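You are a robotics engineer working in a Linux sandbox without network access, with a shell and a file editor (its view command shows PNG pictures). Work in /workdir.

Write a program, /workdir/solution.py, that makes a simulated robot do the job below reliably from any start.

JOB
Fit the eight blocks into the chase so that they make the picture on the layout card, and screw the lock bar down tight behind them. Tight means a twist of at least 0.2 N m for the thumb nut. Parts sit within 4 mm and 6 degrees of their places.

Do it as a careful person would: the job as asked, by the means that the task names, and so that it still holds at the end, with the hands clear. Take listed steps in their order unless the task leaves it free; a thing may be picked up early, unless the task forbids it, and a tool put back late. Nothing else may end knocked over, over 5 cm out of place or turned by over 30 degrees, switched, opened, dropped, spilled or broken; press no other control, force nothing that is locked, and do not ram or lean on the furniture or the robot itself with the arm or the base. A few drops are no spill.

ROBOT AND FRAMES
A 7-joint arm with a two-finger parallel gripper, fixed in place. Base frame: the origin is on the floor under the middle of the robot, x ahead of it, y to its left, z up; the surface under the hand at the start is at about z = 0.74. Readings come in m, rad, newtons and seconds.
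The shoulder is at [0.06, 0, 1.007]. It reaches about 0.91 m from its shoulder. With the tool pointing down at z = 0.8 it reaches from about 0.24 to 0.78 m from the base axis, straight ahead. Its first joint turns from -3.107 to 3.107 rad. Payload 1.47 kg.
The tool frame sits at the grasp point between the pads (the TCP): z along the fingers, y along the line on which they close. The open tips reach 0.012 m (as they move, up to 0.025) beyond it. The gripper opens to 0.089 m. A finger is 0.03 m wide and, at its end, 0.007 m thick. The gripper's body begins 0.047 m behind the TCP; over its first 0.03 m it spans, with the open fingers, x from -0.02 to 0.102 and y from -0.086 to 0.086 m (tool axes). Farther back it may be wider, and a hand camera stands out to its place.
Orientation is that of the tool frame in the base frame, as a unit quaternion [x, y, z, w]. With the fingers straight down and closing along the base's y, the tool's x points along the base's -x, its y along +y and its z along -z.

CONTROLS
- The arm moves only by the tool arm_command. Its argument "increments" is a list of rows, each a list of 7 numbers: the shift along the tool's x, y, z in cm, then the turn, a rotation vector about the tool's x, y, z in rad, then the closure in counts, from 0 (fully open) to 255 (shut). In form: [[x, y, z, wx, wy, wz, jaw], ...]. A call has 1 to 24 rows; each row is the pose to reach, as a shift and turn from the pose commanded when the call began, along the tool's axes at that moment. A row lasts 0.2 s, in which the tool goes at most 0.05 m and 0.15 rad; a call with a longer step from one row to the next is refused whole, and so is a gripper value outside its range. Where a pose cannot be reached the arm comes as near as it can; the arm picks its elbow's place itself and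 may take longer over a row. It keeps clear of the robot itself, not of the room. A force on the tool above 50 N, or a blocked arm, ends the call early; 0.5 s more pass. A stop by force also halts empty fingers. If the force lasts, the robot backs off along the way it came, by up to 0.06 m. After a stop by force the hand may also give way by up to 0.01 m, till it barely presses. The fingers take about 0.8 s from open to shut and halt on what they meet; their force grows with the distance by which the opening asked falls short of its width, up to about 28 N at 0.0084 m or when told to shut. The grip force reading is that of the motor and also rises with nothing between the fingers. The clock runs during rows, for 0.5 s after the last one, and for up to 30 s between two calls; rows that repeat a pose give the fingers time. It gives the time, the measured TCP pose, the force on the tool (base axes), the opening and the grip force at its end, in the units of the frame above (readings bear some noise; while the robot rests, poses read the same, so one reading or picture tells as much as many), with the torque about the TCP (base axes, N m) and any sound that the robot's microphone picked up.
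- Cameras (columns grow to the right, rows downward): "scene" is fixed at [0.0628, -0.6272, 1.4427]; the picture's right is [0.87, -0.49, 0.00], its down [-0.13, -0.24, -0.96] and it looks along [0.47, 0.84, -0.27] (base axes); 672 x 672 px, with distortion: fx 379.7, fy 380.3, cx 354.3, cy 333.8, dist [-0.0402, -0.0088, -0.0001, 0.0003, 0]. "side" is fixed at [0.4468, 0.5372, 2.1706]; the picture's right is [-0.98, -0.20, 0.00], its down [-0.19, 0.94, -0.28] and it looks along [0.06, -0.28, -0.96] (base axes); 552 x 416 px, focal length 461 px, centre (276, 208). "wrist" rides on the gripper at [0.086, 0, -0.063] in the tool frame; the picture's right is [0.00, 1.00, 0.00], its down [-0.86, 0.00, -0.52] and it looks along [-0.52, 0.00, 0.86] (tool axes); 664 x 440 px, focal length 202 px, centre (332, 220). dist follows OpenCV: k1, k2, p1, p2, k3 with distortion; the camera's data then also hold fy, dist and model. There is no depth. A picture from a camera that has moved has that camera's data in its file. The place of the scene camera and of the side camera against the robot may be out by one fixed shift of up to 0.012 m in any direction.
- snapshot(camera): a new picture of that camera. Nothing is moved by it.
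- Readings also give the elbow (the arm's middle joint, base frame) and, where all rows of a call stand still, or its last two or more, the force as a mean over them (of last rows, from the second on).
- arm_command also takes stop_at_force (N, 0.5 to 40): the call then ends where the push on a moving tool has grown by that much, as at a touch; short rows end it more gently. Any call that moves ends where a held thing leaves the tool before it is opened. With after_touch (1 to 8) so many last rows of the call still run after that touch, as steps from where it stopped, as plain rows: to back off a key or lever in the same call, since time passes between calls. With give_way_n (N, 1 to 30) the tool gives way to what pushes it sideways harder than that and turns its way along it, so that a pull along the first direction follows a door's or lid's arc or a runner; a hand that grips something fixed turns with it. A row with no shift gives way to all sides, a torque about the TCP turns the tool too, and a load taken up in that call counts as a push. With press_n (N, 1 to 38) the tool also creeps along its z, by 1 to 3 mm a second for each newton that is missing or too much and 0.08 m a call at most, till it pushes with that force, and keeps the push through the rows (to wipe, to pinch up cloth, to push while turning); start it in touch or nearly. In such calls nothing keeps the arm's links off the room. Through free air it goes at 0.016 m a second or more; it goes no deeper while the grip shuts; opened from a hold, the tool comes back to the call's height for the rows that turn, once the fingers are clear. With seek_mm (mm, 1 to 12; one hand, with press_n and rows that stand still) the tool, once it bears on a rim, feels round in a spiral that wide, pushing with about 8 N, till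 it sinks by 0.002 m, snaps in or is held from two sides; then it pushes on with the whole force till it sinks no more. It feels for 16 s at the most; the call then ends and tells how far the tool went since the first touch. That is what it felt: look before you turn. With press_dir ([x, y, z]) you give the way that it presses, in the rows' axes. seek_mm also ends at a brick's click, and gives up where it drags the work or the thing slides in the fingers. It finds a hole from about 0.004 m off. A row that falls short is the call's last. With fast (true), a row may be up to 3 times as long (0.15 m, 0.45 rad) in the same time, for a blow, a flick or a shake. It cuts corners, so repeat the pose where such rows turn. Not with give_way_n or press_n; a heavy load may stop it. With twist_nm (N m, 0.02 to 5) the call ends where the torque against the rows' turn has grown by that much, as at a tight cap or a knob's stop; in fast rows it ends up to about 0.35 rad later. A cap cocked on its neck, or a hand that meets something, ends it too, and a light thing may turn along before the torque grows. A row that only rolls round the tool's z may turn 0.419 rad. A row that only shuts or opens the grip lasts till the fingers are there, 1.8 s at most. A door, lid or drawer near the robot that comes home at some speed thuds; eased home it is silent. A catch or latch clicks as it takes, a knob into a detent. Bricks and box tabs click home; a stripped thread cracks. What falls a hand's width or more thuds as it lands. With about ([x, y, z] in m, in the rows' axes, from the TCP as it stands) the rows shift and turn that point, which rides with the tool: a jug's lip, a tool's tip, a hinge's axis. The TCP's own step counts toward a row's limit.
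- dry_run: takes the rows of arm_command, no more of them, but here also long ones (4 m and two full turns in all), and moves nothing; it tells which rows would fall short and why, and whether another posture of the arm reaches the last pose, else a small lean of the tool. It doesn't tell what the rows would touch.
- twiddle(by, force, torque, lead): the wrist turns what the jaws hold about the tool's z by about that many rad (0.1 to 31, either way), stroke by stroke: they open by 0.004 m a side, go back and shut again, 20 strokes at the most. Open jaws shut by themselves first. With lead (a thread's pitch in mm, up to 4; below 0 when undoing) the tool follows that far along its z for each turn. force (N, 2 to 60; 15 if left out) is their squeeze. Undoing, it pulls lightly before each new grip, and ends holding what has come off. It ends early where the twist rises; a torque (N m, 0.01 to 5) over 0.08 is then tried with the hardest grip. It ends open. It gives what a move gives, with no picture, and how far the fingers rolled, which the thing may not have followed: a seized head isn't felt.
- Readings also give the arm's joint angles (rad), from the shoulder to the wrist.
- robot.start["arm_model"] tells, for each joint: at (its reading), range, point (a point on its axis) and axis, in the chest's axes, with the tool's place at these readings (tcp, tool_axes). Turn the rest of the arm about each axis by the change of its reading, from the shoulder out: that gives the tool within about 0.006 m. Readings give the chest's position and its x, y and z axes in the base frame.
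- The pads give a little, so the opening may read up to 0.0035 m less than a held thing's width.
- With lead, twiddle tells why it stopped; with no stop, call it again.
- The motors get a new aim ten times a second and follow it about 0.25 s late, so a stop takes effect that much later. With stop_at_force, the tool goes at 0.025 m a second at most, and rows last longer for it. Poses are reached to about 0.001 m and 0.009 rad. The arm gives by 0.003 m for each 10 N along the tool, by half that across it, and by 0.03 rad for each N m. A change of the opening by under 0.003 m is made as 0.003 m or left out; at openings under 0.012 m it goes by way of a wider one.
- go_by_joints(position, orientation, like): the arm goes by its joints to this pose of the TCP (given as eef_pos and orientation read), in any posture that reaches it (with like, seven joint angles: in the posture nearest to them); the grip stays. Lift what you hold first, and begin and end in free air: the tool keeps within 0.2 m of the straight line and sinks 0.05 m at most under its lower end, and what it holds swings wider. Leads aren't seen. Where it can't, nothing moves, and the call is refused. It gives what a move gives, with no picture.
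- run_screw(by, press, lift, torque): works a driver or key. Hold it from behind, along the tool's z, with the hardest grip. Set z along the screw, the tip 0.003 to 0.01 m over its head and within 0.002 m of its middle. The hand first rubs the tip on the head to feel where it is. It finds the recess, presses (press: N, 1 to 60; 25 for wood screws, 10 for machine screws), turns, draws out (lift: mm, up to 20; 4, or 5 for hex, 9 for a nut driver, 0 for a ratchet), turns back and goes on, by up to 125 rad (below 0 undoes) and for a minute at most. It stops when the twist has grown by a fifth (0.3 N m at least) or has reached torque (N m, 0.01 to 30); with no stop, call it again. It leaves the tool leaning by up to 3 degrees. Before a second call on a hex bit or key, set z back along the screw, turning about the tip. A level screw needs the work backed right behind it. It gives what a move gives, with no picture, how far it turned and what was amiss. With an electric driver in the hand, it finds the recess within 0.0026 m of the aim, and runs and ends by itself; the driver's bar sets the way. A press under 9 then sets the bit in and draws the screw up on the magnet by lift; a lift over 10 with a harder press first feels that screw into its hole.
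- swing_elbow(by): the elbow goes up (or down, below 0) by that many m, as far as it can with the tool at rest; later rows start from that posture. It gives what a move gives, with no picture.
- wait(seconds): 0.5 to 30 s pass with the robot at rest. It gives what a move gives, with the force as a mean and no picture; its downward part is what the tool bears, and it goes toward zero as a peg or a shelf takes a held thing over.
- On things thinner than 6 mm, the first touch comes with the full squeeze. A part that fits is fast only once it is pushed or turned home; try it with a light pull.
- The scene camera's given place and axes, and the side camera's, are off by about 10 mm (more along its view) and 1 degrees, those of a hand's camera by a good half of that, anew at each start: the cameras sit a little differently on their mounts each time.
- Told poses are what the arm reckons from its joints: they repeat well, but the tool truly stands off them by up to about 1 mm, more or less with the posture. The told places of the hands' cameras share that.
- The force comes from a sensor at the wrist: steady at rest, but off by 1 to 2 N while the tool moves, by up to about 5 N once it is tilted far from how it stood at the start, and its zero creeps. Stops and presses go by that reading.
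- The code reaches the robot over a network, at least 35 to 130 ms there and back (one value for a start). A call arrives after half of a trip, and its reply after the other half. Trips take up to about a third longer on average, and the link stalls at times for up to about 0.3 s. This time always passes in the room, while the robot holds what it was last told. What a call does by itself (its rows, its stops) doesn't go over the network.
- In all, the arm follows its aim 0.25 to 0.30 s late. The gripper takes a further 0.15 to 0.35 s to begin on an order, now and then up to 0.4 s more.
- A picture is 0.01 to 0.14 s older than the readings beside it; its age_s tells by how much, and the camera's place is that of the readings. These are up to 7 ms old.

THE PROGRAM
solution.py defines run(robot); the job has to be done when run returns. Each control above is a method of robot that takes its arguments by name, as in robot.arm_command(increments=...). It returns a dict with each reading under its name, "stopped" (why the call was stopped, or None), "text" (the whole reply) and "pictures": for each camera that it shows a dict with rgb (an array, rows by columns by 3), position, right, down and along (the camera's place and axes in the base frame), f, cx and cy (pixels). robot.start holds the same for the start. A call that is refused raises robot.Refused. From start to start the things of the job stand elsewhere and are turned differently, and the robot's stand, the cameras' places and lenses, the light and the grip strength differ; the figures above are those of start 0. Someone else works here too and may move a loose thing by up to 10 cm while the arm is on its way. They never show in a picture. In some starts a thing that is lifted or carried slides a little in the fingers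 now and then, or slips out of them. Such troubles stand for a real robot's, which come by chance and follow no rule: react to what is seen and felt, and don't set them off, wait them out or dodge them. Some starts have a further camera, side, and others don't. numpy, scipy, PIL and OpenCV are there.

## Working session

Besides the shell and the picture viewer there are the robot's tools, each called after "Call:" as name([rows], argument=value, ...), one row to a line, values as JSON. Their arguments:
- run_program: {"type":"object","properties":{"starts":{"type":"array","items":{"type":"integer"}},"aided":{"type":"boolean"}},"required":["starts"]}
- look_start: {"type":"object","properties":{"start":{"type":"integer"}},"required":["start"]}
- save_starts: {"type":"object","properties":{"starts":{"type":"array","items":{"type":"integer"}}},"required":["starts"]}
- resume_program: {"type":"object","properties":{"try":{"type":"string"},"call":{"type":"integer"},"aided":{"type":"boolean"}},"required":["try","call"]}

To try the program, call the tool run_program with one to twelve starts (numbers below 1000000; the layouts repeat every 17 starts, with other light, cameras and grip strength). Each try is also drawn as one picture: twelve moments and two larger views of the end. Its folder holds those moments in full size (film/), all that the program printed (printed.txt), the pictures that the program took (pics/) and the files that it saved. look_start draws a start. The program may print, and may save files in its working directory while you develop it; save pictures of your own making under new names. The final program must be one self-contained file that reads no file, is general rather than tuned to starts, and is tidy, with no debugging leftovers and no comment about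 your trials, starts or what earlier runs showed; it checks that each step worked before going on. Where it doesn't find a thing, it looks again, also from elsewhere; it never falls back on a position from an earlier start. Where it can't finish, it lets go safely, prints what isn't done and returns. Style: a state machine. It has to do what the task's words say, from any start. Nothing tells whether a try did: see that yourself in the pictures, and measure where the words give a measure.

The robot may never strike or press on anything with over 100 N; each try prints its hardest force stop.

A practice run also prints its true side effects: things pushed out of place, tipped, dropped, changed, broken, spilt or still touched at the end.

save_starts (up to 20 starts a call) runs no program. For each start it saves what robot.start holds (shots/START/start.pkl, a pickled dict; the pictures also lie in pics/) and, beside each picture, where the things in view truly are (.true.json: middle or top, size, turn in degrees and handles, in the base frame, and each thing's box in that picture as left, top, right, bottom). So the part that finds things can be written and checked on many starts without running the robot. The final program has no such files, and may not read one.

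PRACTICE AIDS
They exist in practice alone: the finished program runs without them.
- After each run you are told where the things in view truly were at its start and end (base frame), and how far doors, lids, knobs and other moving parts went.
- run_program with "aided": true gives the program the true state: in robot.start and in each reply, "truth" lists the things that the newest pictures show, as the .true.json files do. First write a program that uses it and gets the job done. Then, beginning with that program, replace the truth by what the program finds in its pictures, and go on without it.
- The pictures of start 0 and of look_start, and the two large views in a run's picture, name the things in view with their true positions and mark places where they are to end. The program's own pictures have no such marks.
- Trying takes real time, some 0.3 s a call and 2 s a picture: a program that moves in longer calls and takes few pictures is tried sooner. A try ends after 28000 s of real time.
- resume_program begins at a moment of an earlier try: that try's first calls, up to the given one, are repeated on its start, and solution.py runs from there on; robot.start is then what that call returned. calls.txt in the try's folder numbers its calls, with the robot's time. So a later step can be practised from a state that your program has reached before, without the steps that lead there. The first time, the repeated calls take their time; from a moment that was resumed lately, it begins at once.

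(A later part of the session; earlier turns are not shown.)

```bash
cd /workdir; ls runs/004_start1 runs/004_start1/pics | head -30; cat runs/004_start1/printed.txt | cut -c1-230 | head -48
```

```text
runs/004_start1:
calls.txt
film
film.png
log.pkl
pics
printed.txt
solution.py

runs/004_start1/pics:
000_scene.json
000_scene.png
000_side.json
000_side.png
000_wrist.json
000_wrist.png
002_wrist.json
002_wrist.png
004_wrist.json
004_wrist.png
006_wrist.json
006_wrist.png
009_wrist.json
009_wrist.png
011_wrist.json
011_wrist.png
014_wrist.json
014_wrist.png
016_wrist.json
016_wrist.png
['Refused', 'start']
[0.43534029 0.0553278  0.744     ]
move [0.4353 0.0553 0.95  ] err mm [ 0.16 -0.33 -0.1 ] deg [-0.11  0.    0.  ] None F [0.0, 0.1, 0.6] gap 0.0888 t 1.7 q [0.337, -0.288, -0.18, 2.384, -0.056, 1.042, -2.948] []
clock: 1.7
eef_pos: [0.4355, 0.055, 0.9499]
orientation: [0.0, 1.0, 0.001, 0.0]
force: [0.0, 0.1, 0.6]
moment: [-0.03, 0.0, 0.01]
finger_gap: 0.0888
gripper_force: 0.1
joint angles: [0.337, -0.288, -0.18, 2.384, -0.056, 1.042, -2.948]
elbow: [0.031, -0.02, 1.303]
joints allow a turn about the tool's z of: [6.283, -0.175]
chest position: [0.0001, 0.0001, 1.0071]
chest axes: [[1.0, 0.0, 0.0], [0.0, 1.0, 0.0], [0.0, 0.0, 1.0]]
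dict_keys(['stopped', 'text', 'clock', 'eef_pos', 'orientation', 'force', 'moment', 'finger_gap', 'gripper_force', 'joint angles', 'elbow', "joints allow a turn about the tool's z of", 'chest position', 'chest axes', 'truth', 'pic
taken
dict_keys(['stopped', 'text', 'taken', 'truth', 'pictures']) [0.3494 0.055  1.0128]
move [0.4953 0.0553 0.87  ] err mm [ 0.46 -0.43 -0.1 ] deg [0.   0.11 0.  ] None F [-0.2, -0.2, 0.6] gap 0.0888 t 3.0 q [0.335, 0.037, -0.211, 2.299, 0.01, 0.808, -3.025] []
move [0.5153 0.0553 0.815 ] err mm [ 0.06  0.87 -0.2 ] deg [0.   0.11 0.  ] None F [0.0, 0.0, 0.4] gap 0.0888 t 4.1 q [0.318, 0.208, -0.195, 2.272, 0.065, 0.668, -3.067] []
move [0.4553 0.0553 0.815 ] err mm [-0.94 -0.43 -0.2 ] deg [ 0.   -0.11  0.  ] None F [-0.1, -0.3, 0.5] gap 0.0888 t 5.2 q [0.33, 0.033, -0.19, 2.499, 0.01, 0.607, -3.011] []
move [0.4678 0.1058 0.87  ] err mm [0.44 0.08 0.4 ] deg [ 0.01 -0.26  0.07] None F [-0.2, -0.1, 0.3] gap 0.0888 t 9.5 q [-1.197, 1.194, 1.751, 2.264, -1.169, 1.456, -3.063] []
move [0.4786 0.1226 0.815 ] err mm [-0.26 -0.15 -0.2 ] deg [-0.01  0.26  0.07] None F [0.1, -0.4, 0.4] gap 0.0888 t 10.6 q [-1.094, 1.222, 1.592, 2.246, -1.281, 1.377, -3.014] []
move [0.4461 0.0722 0.815 ] err mm [-0.15 -0.56 -0.1 ] deg [ 0.05 -0.1  -0.03] None F [0.3, -0.4, 0.6] gap 0.0888 t 11.8 q [-1.318, 1.353, 1.674, 2.398, -1.349, 1.478, -3.06] []
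move [0.4678 0.0048 0.87  ] err mm [0.34 0.06 0.6 ] deg [ 0.3  -0.16  0.35] None F [-0.1, -0.2, 0.1] gap 0.0888 t 15.7 q [-1.489, 1.112, 1.752, 2.311, -1.114, 1.396, -1.314] []
move [ 0.4786 -0.012   0.815 ] err mm [ 0.24  0.79 -0.8 ] deg [-0.26  0.01 -0.42] None F [0.0, -0.1, 0.9] gap 0.0888 t 16.9 q [-1.464, 1.161, 1.592, 2.314, -1.248, 1.309, -1.337] []
move [0.4461 0.0385 0.815 ] err mm [0.15 0.1  0.8 ] deg [-0.21 -0.15 -0.17] None F [-0.1, -0.2, 0.7] gap 0.0888 t 18.0 q [-1.44, 1.129, 1.634, 2.426, -1.23, 1.278, -1.194] []
move [0.4353 0.0553 0.9   ] err mm [ 0.46 -0.03 -0.3 ] deg [0.23 0.34 0.11] None F [-0.1, -0.4, 0.4] gap 0.0888 t 20.4 q [-1.41, 1.229, 1.895, 2.36, -1.101, 1.552, -2.14] []
move [ 0.5353 -0.0147  0.95  ] err mm [-0.34 -0.73  0.  ] deg [-0.17  0.05  0.11] None F [-0.3, -0.1, 0.6] gap 0.0888 t 21.8 q [-1.48, 1.189, 1.911, 2.234, -1.328, 1.442, -2.051] []
move [ 0.5653 -0.0347  0.9   ] err mm [0.06 0.47 0.1 ] deg [ 0.27 -0.03  0.05] None F [-0.3, -0.6, 0.2] gap 0.0888 t 23.0 q [-1.48, 1.216, 1.754, 2.269, -1.545, 1.293, -2.019] []
move [0.4353 0.0553 0.9   ] err mm [-0.54 -0.33  0.3 ] deg [-0.11 -0.34 -0.11] None F [0.3, 0.0, 0.6] gap 0.0888 t 24.5 q [-1.428, 1.23, 1.902, 2.375, -1.105, 1.538, -2.145] []
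move [ 0.5616 -0.4345  0.83  ] err mm [-0.44 -1.03 -2.7 ] deg [-0.18  0.54  0.2 ] None F [-0.5, -0.5, 0.6] gap 0.0888 t 27.8 q [-1.361, 1.382, 1.491, 1.147, -1.36, 1.583, -2.702] []
move [ 0.5458 -0.4222  0.8   ] err mm [0.48 1.24 0.2 ] deg [-0.04 -0.11 -0.38] None F [0.1, -0.3, 0.5] gap 0.0888 t 28.8 q [-1.463, 1.4, 1.466, 1.325, -1.381, 1.511, -2.641] []
move [ 0.4905 -0.3794  0.8   ] err mm [ 1.15 -0.19 -0.4 ] deg [ 0.07 -0.15  0.09] None F [0.1, -0.3, 0.5] gap 0.0888 t 30.8 q [-1.7, 1.381, 1.511, 1.688, -1.391, 1.489, -2.508] []
move [ 0.5616 -0.4345  0.83  ] err mm [-1.14 -0.03  0.2 ] deg [ 0.07 -0.15  0.09] None F [-0.3, 0.0, 0.5] gap 0.0888 t 32.9 q [-1.377, 1.379, 1.496, 1.173, -1.367, 1.576, -2.693] []
move [ 0.4301 -0.3199  0.83  ] err mm [ 0.4  -0.83  1.  ] deg [ 0.11 -0.04 -0.28] None F [0.2, 0.0, 0.4] gap 0.0888 t 35.4 q [-1.939, 1.333, 1.627, 2.03, -1.333, 1.517, -2.414] []
move [ 0.6292 -0.2476  0.83  ] err mm [ 0.28 -1.65 -1.  ] deg [0.18 0.32 0.3 ] None F [-0.2, 0.1, 0.4] gap 0.0888 t 38.1 q [-1.23, 1.354, 1.515, 1.426, -1.347, 1.553, -2.576] []
move [ 0.444  -0.1822  0.83  ] err mm [-0.11  0.88  0.1 ] deg [-0.27 -0.18 -0.05] None F [-0.5, -0.3, 0.9] gap 0.0888 t 40.7 q [-1.857, 1.337, 1.682, 2.278, -1.319, 1.496, -2.328] []
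move [ 0.5479 -0.1313  0.83  ] err mm [-0.1  -0.38 -0.3 ] deg [-0.09  0.24  0.19] None F [-0.2, 0.1, 0.6] gap 0.0888 t 42.9 q [-1.447, 1.321, 1.602, 1.969, -1.325, 1.504, -2.386] []
move [0.324 0.2   0.83 ] err mm [-0.94 -0.51 -1.3 ] deg [ 0.36 -0.02 -0.  ] None F [-0.3, 0.0, 0.4] gap 0.0888 t 46.8 q [-1.058, 1.269, 1.777, 2.604, -1.246, 1.422, -2.143] []
move [0.4596 0.266  0.83  ] err mm [ 0.28  1.06 -0.2 ] deg [-0.36  0.02 -0.21] None F [-0.5, 0.3, 0.1] gap 0.0888 t 48.3 q [-0.67, 1.244, 1.588, 2.072, -1.271, 1.426, -2.286] []
move [0.4621 0.3752 0.83  ] err mm [-0.75  0.08 -0.3 ] deg [ 0.15 -0.07  0.07] None F [-0.2, -0.4, 0.4] gap 0.0888 t 49.9 q [-0.302, 1.246, 1.508, 1.792, -1.267, 1.443, -2.36] []
move [0.3359 0.4223 0.83  ] err mm [ 0.2 -1.   0.1] deg [ 0.2  -0.16  0.06] None F [-0.2, -0.4, 0.5] gap 0.0888 t 51.5 q [-0.199, 1.241, 1.562, 1.984, -1.274, 1.433, -2.278] []
move [0.5617 0.5068 0.83  ] err mm [ 0.   0.6 -1.4] deg [-0.08  0.21 -0.03] None F [-0.2, -0.2, 0.4] gap 0.0888 t 54.5 q [0.469, 1.393, 1.349, 0.616, -1.286, 1.592, -2.808] []
move [0.5468 0.4934 0.8   ] err mm [0.25 1.   1.4 ] deg [ 0.    0.   -0.14] None F [0.6, 0.4, 0.7] gap 0.0888 t 55.5 q [0.291, 1.388, 1.347, 0.93, -1.29, 1.506, -2.686] []
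move [0.4949 0.4465 0.8   ] err mm [-0.88  0.19 -1.2 ] deg [-0.08  0.21 -0.03] None F [0.0, -0.1, 0.4] gap 0.0888 t 57.5 q [-0.01, 1.332, 1.41, 1.44, -1.307, 1.449, -2.484] []
move [0.5617 0.5068 0.83  ] err mm [ 0.9 -1.2  0.1] deg [ 0.08 -0.21  0.12] None F [-0.1, 0.2, 0.3] gap 0.0888 t 59.7 q [0.447, 1.379, 1.332, 0.656, -1.269, 1.578, -2.794] []
move [0.3775 0.5194 0.83  ] err mm [-0.32 -0.26  0.5 ] deg [0.15 0.21 0.09] None F [-0.1, 0.0, 0.2] gap 0.0888 t 62.2 q [0.162, 1.286, 1.464, 1.501, -1.278, 1.492, -2.447] []
```

View /workdir/runs/004_start1/film.png

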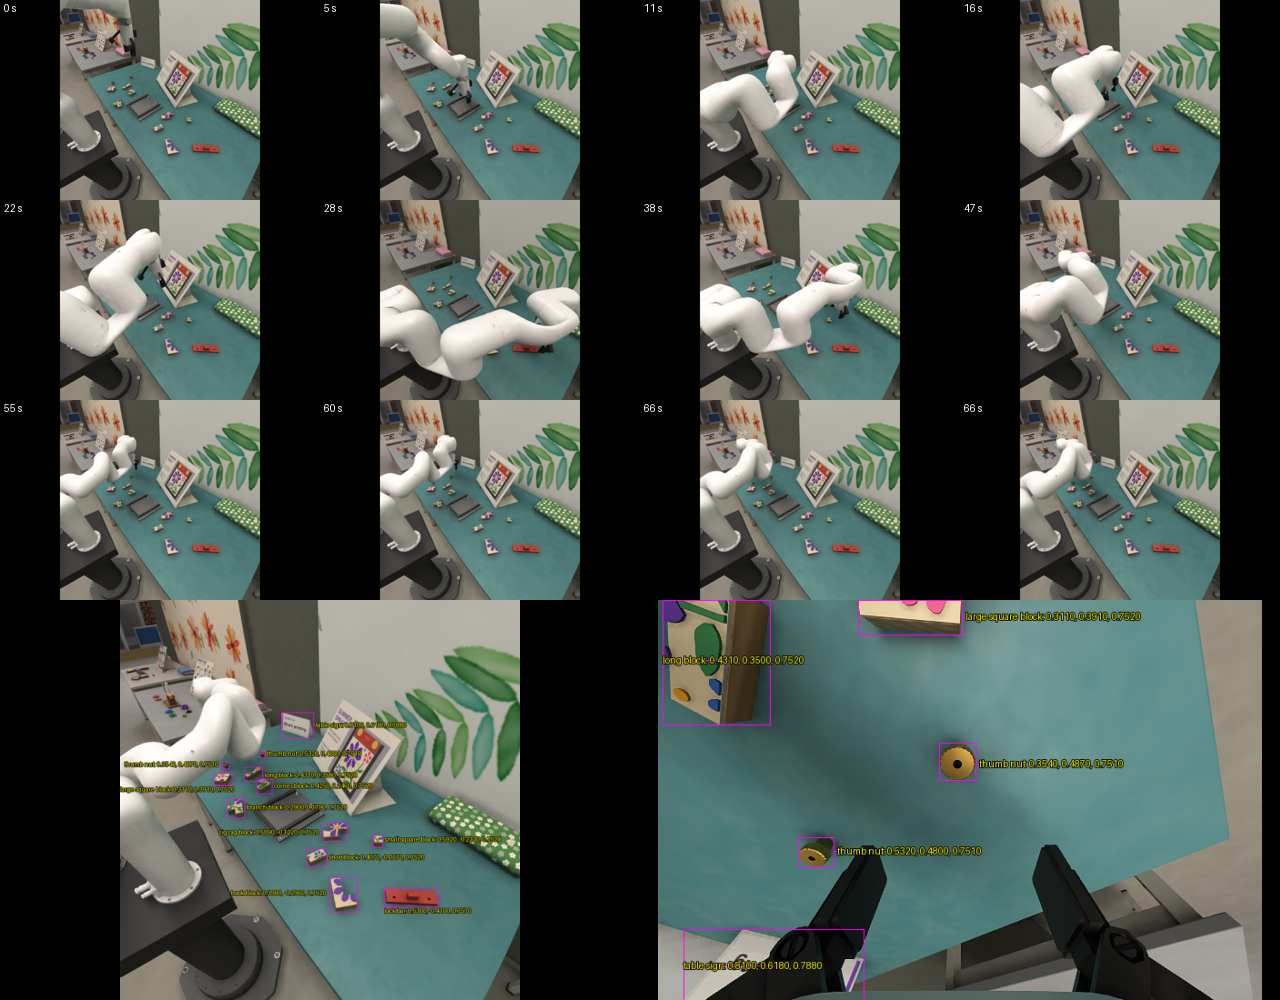

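```bash
cd /workdir; cat > dev/sheet.py <<'E'
import pickle,cv2,sys,numpy as np
def sheet(ims,name,cols=2,s=1.5):
    ims=[cv2.resize(i,None,fx=s,fy=s,interpolation=cv2.INTER_CUBIC) for i in ims]
    while len(ims)%cols: ims.append(ims[0]*0)
    cv2.imwrite(name,np.vstack([np.hstack(ims[i:i+cols]) for i in range(0,len(ims),cols)]))
if __name__=='__main__':
    L=pickle.load(open(sys.argv[1],'rb'))
    idx=[int(x) for x in sys.argv[2].split(',')]
    sheet([np.ascontiguousarray(L[i]['pic']['rgb'][:,:,::-1]) for i in idx],'view/a.png',int(sys.argv[3]),float(sys.argv[4]))
E
python3 -c "
import pickle
L=pickle.load(open('runs/004_start1/log.pkl','rb'))
for i,l in enumerate(L): print(i,l['tag'])"|tr '\n' ';'; python3 dev/sheet.py runs/004_start1/log.pkl 1,2,5,11 2 1.4
```

```text
0 ;1 chase;2 chase;3 chase;4 chase;5 chase;6 chase;7 chase;8 chase;9 chase;10 card;11 card;12 lock bar;13 lock bar;14 lock bar;15 hook block;16 small square block;17 short block;18 zigzag block;19 branch block;20 corner block;21 long block;22 large square block;23 thumb nut;24 thumb nut;25 thumb nut;26 thumb nut;27 thumb nut;28 thumb nut;
```

View /workdir/view/a.png

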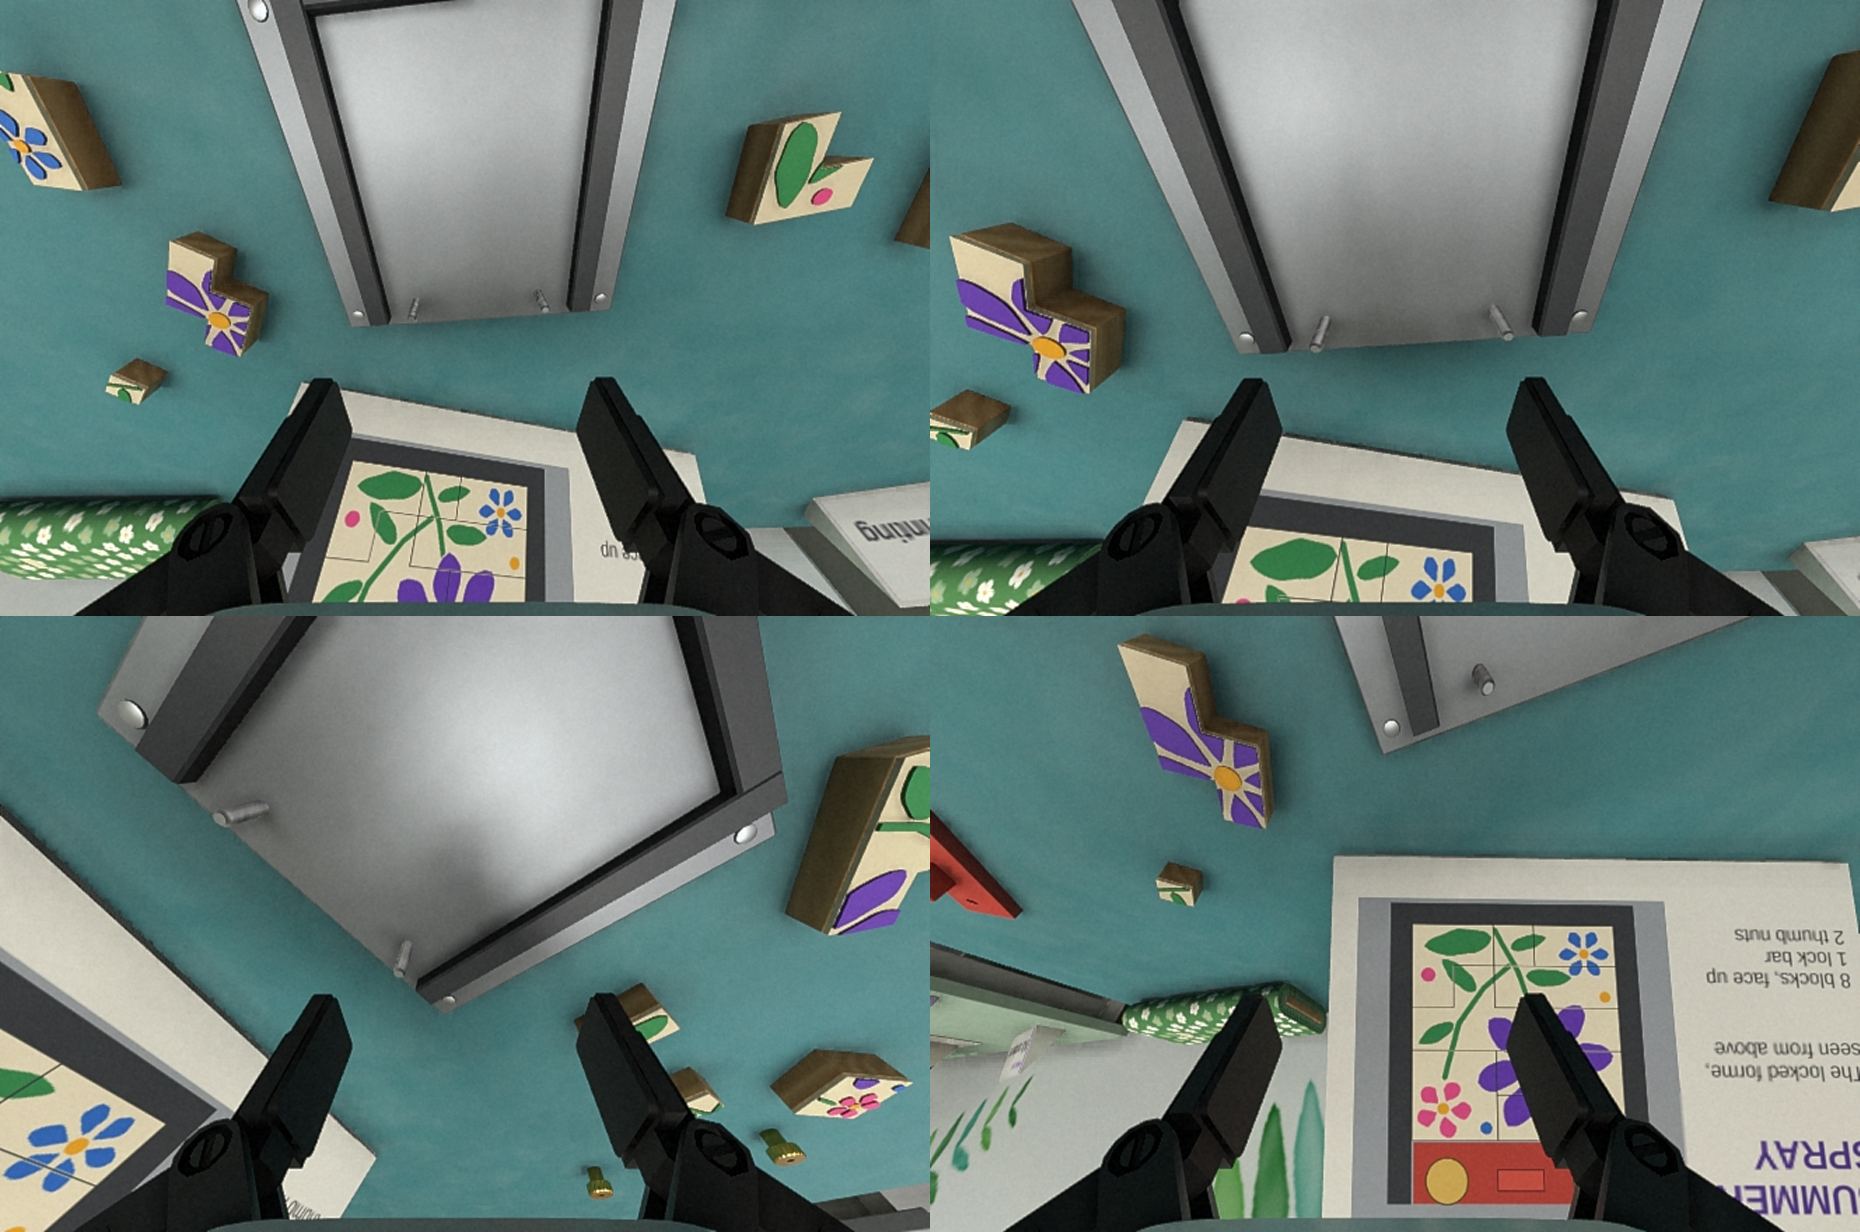

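```bash
cd /workdir; python3 - <<'E'
import pickle,cv2,sys,numpy as np
sys.path.insert(0,'dev')
from sheet import sheet
L=pickle.load(open('runs/004_start1/log.pkl','rb'))
g=lambda i:np.ascontiguousarray(L[i]['pic']['rgb'][:,:,::-1])
ims=[g(i)[0:300,182:482] for i in [12,13,14,24,25,27]]
sheet(ims,'view/a.png',3,2)
ims=[g(i)[40:260,222:442] for i in range(15,23)]
sheet(ims,'view/b.png',4,2)
E
```

```text
(no output)
```

View /workdir/view/a.png

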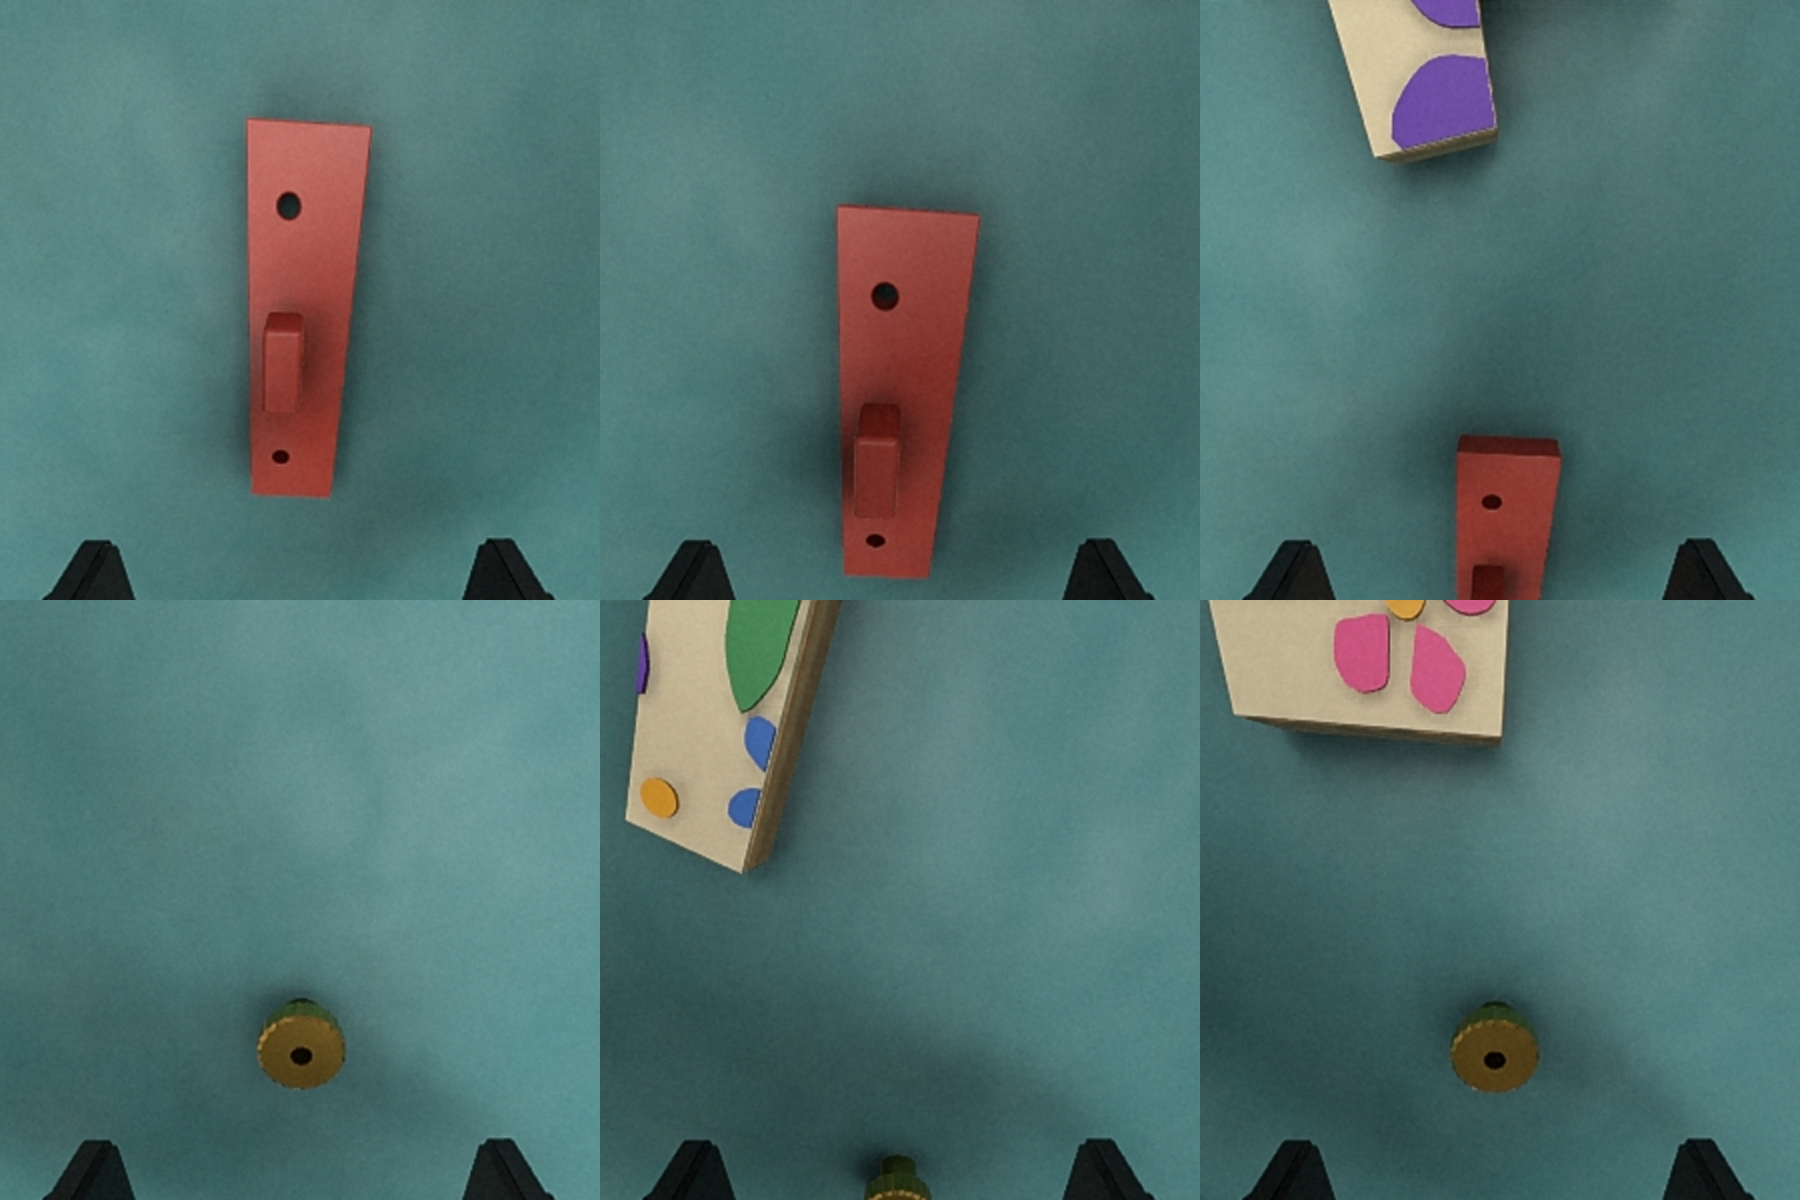

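View /workdir/view/b.png

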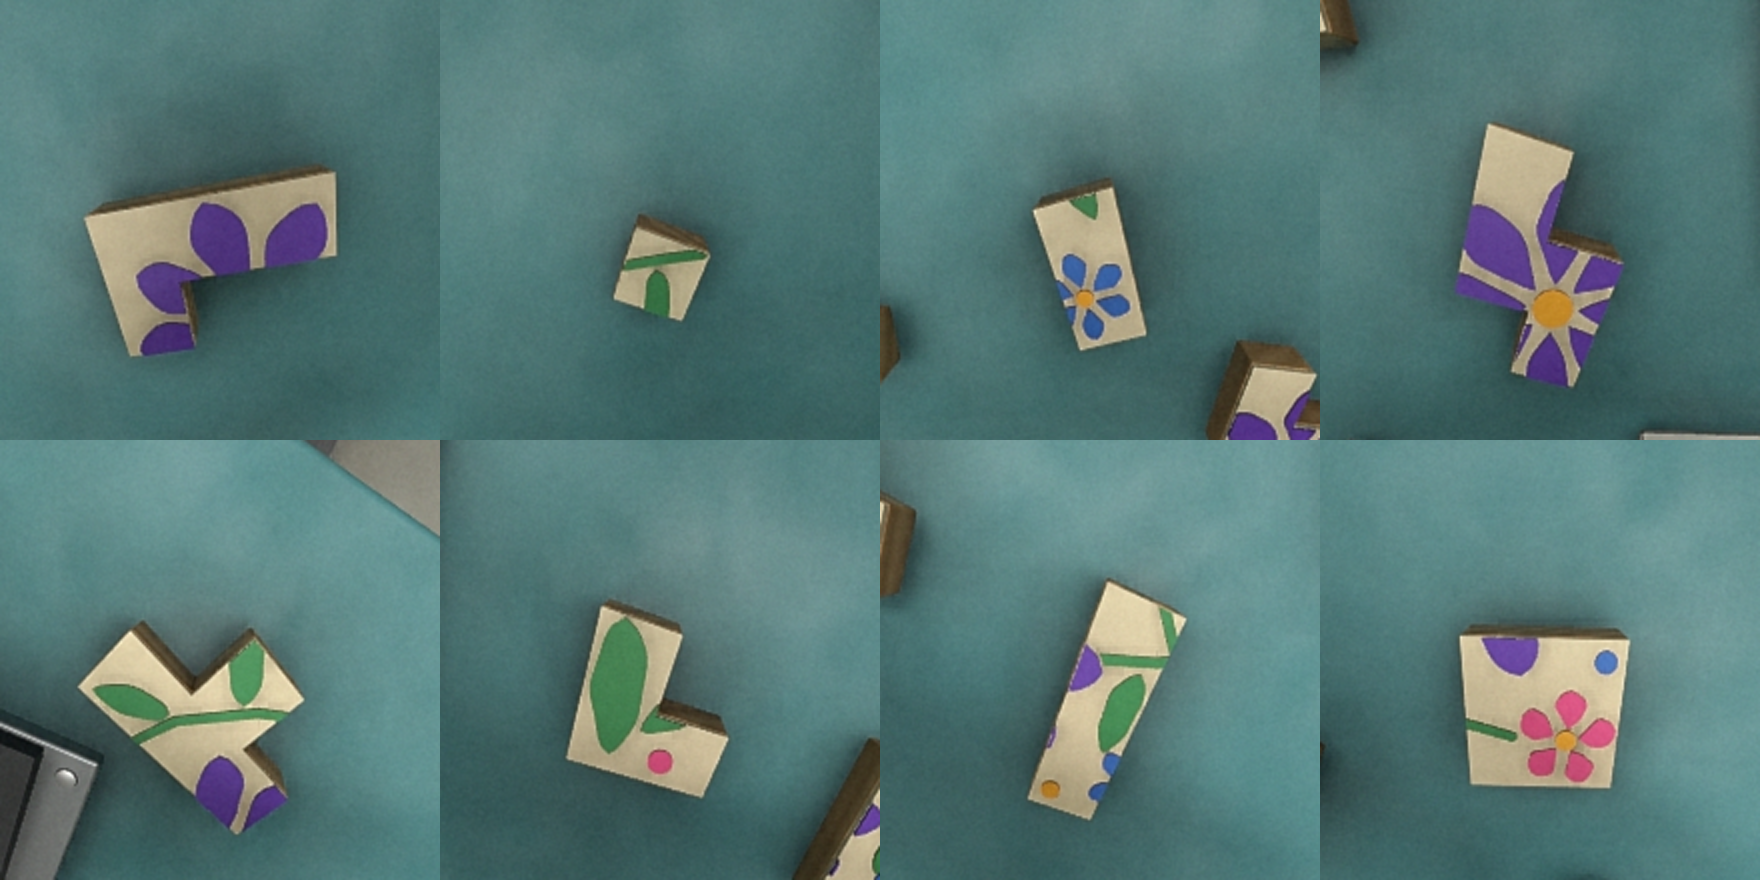

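```bash
cd /workdir; python3 - <<'E'
import pickle,cv2,sys,numpy as np
im=cv2.imread('shots/3/pics/000_scene.png')
src=np.float32([(277,1432),(549,1573),(681,1363),(462,1264)])/2.5-0.3
# upright: bar on top; as seen by a reader
dst=np.float32([(850,250),(100,250),(100,1000),(850,1000)])
H=cv2.getPerspectiveTransform(src,dst)
a=cv2.warpPerspective(im,H,(950,1100),flags=cv2.INTER_CUBIC)
L=pickle.load(open('runs/004_start1/log.pkl','rb'))
im=np.ascontiguousarray(L[11]['pic']['rgb'][:,:,::-1])
src=(np.float32([(1413,1141),(1636,1143),(1619,925),(1414,924)])-[930,616]).astype(np.float32)/1.4-0.15
H=cv2.getPerspectiveTransform(src,dst)
b=cv2.warpPerspective(im,H,(950,1100),flags=cv2.INTER_CUBIC)
cv2.imwrite('view/a.png',np.hstack([a,b]))
E
```

```text
(no output)
```

View /workdir/view/a.png

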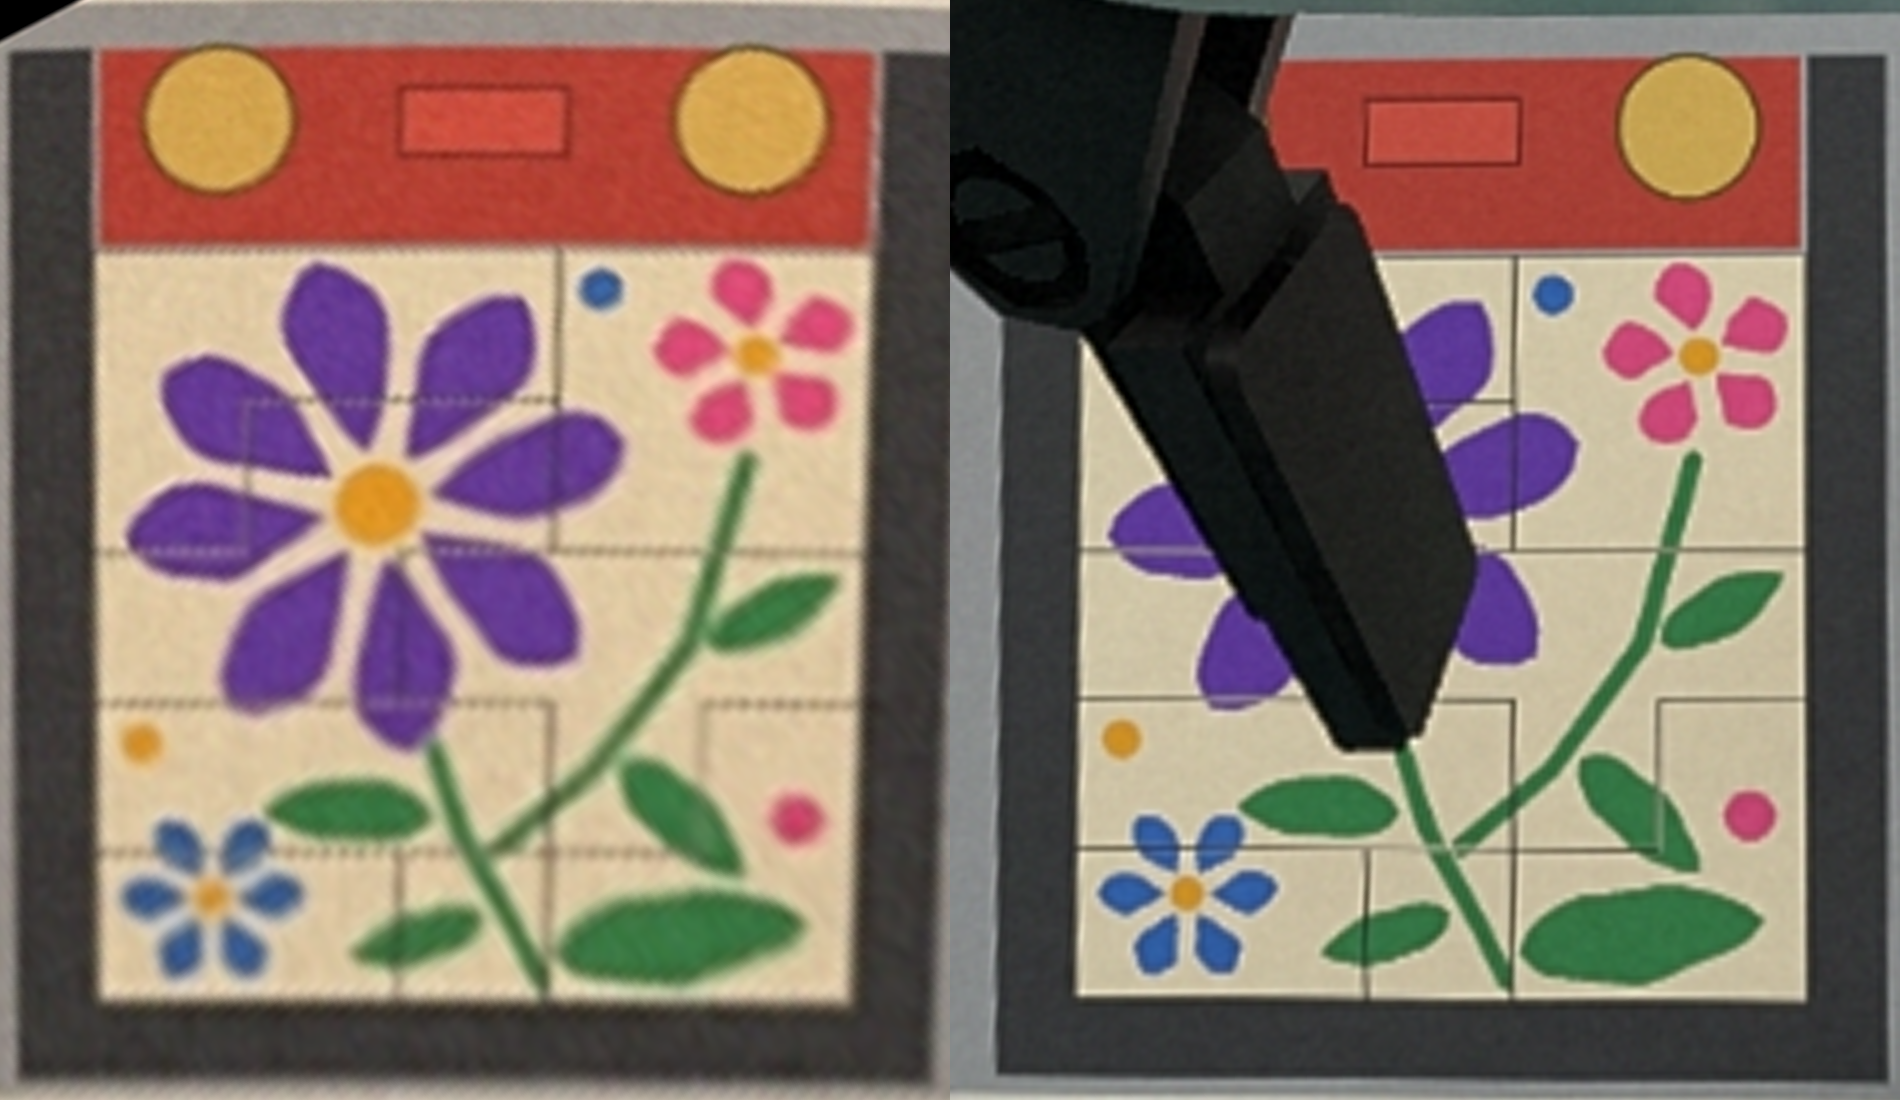

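```bash
cd /workdir; cat > dev/geo.py <<'E'
import pickle,cv2,sys,numpy as np
from scipy.spatial.transform import Rotation as Rot
from scipy.optimize import least_squares
from scipy.ndimage import map_coordinates, gaussian_filter
def cam(pic,cal=np.zeros(6)):
    R=np.stack([pic['right'],pic['down'],pic['along']],1).astype(float)
    u,s,vt=np.linalg.svd(R);R=u@vt
    return np.array(pic['position'])+R@cal[:3],R@Rot.from_rotvec(cal[3:6]).as_matrix()
OFF=-0.5
def proj(pic,P,cal=np.zeros(6),f=None):
    p,R=cam(pic,cal);q=(P-p)@R; f=f or pic['f']
    return np.stack([pic['cx']+OFF+f*q[...,0]/q[...,2],pic['cy']+OFF+f*q[...,1]/q[...,2]],-1)
def rect(pic,c,yaw,z,half,res,cal=np.zeros(6)):
    n=int(2*half/res);g=(np.arange(n)+.5)*res-half
    U,V=np.meshgrid(g,-g)
    P=np.stack([c[0]+U*np.cos(yaw)-V*np.sin(yaw),c[1]+U*np.sin(yaw)+V*np.cos(yaw),U*0+z],-1)
    uv=proj(pic,P,cal).astype(np.float32)
    return cv2.remap(np.ascontiguousarray(pic['rgb'][:,:,::-1]),uv[...,0],uv[...,1],cv2.INTER_CUBIC)
E
python3 - <<'E'
import sys;sys.path.insert(0,'dev')
from geo import *
L=pickle.load(open('runs/004_start1/log.pkl','rb'))
ims=[rect(L[i]['pic'],[0.435,0.055],np.radians(-90+3),0.745,0.125,0.0004) for i in [0,1,4,7,5,8]]
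cv2.imwrite('view/a.png',np.vstack([np.hstack(ims[:3]),np.hstack(ims[3:])]))
E
```

```text
(no output)
```

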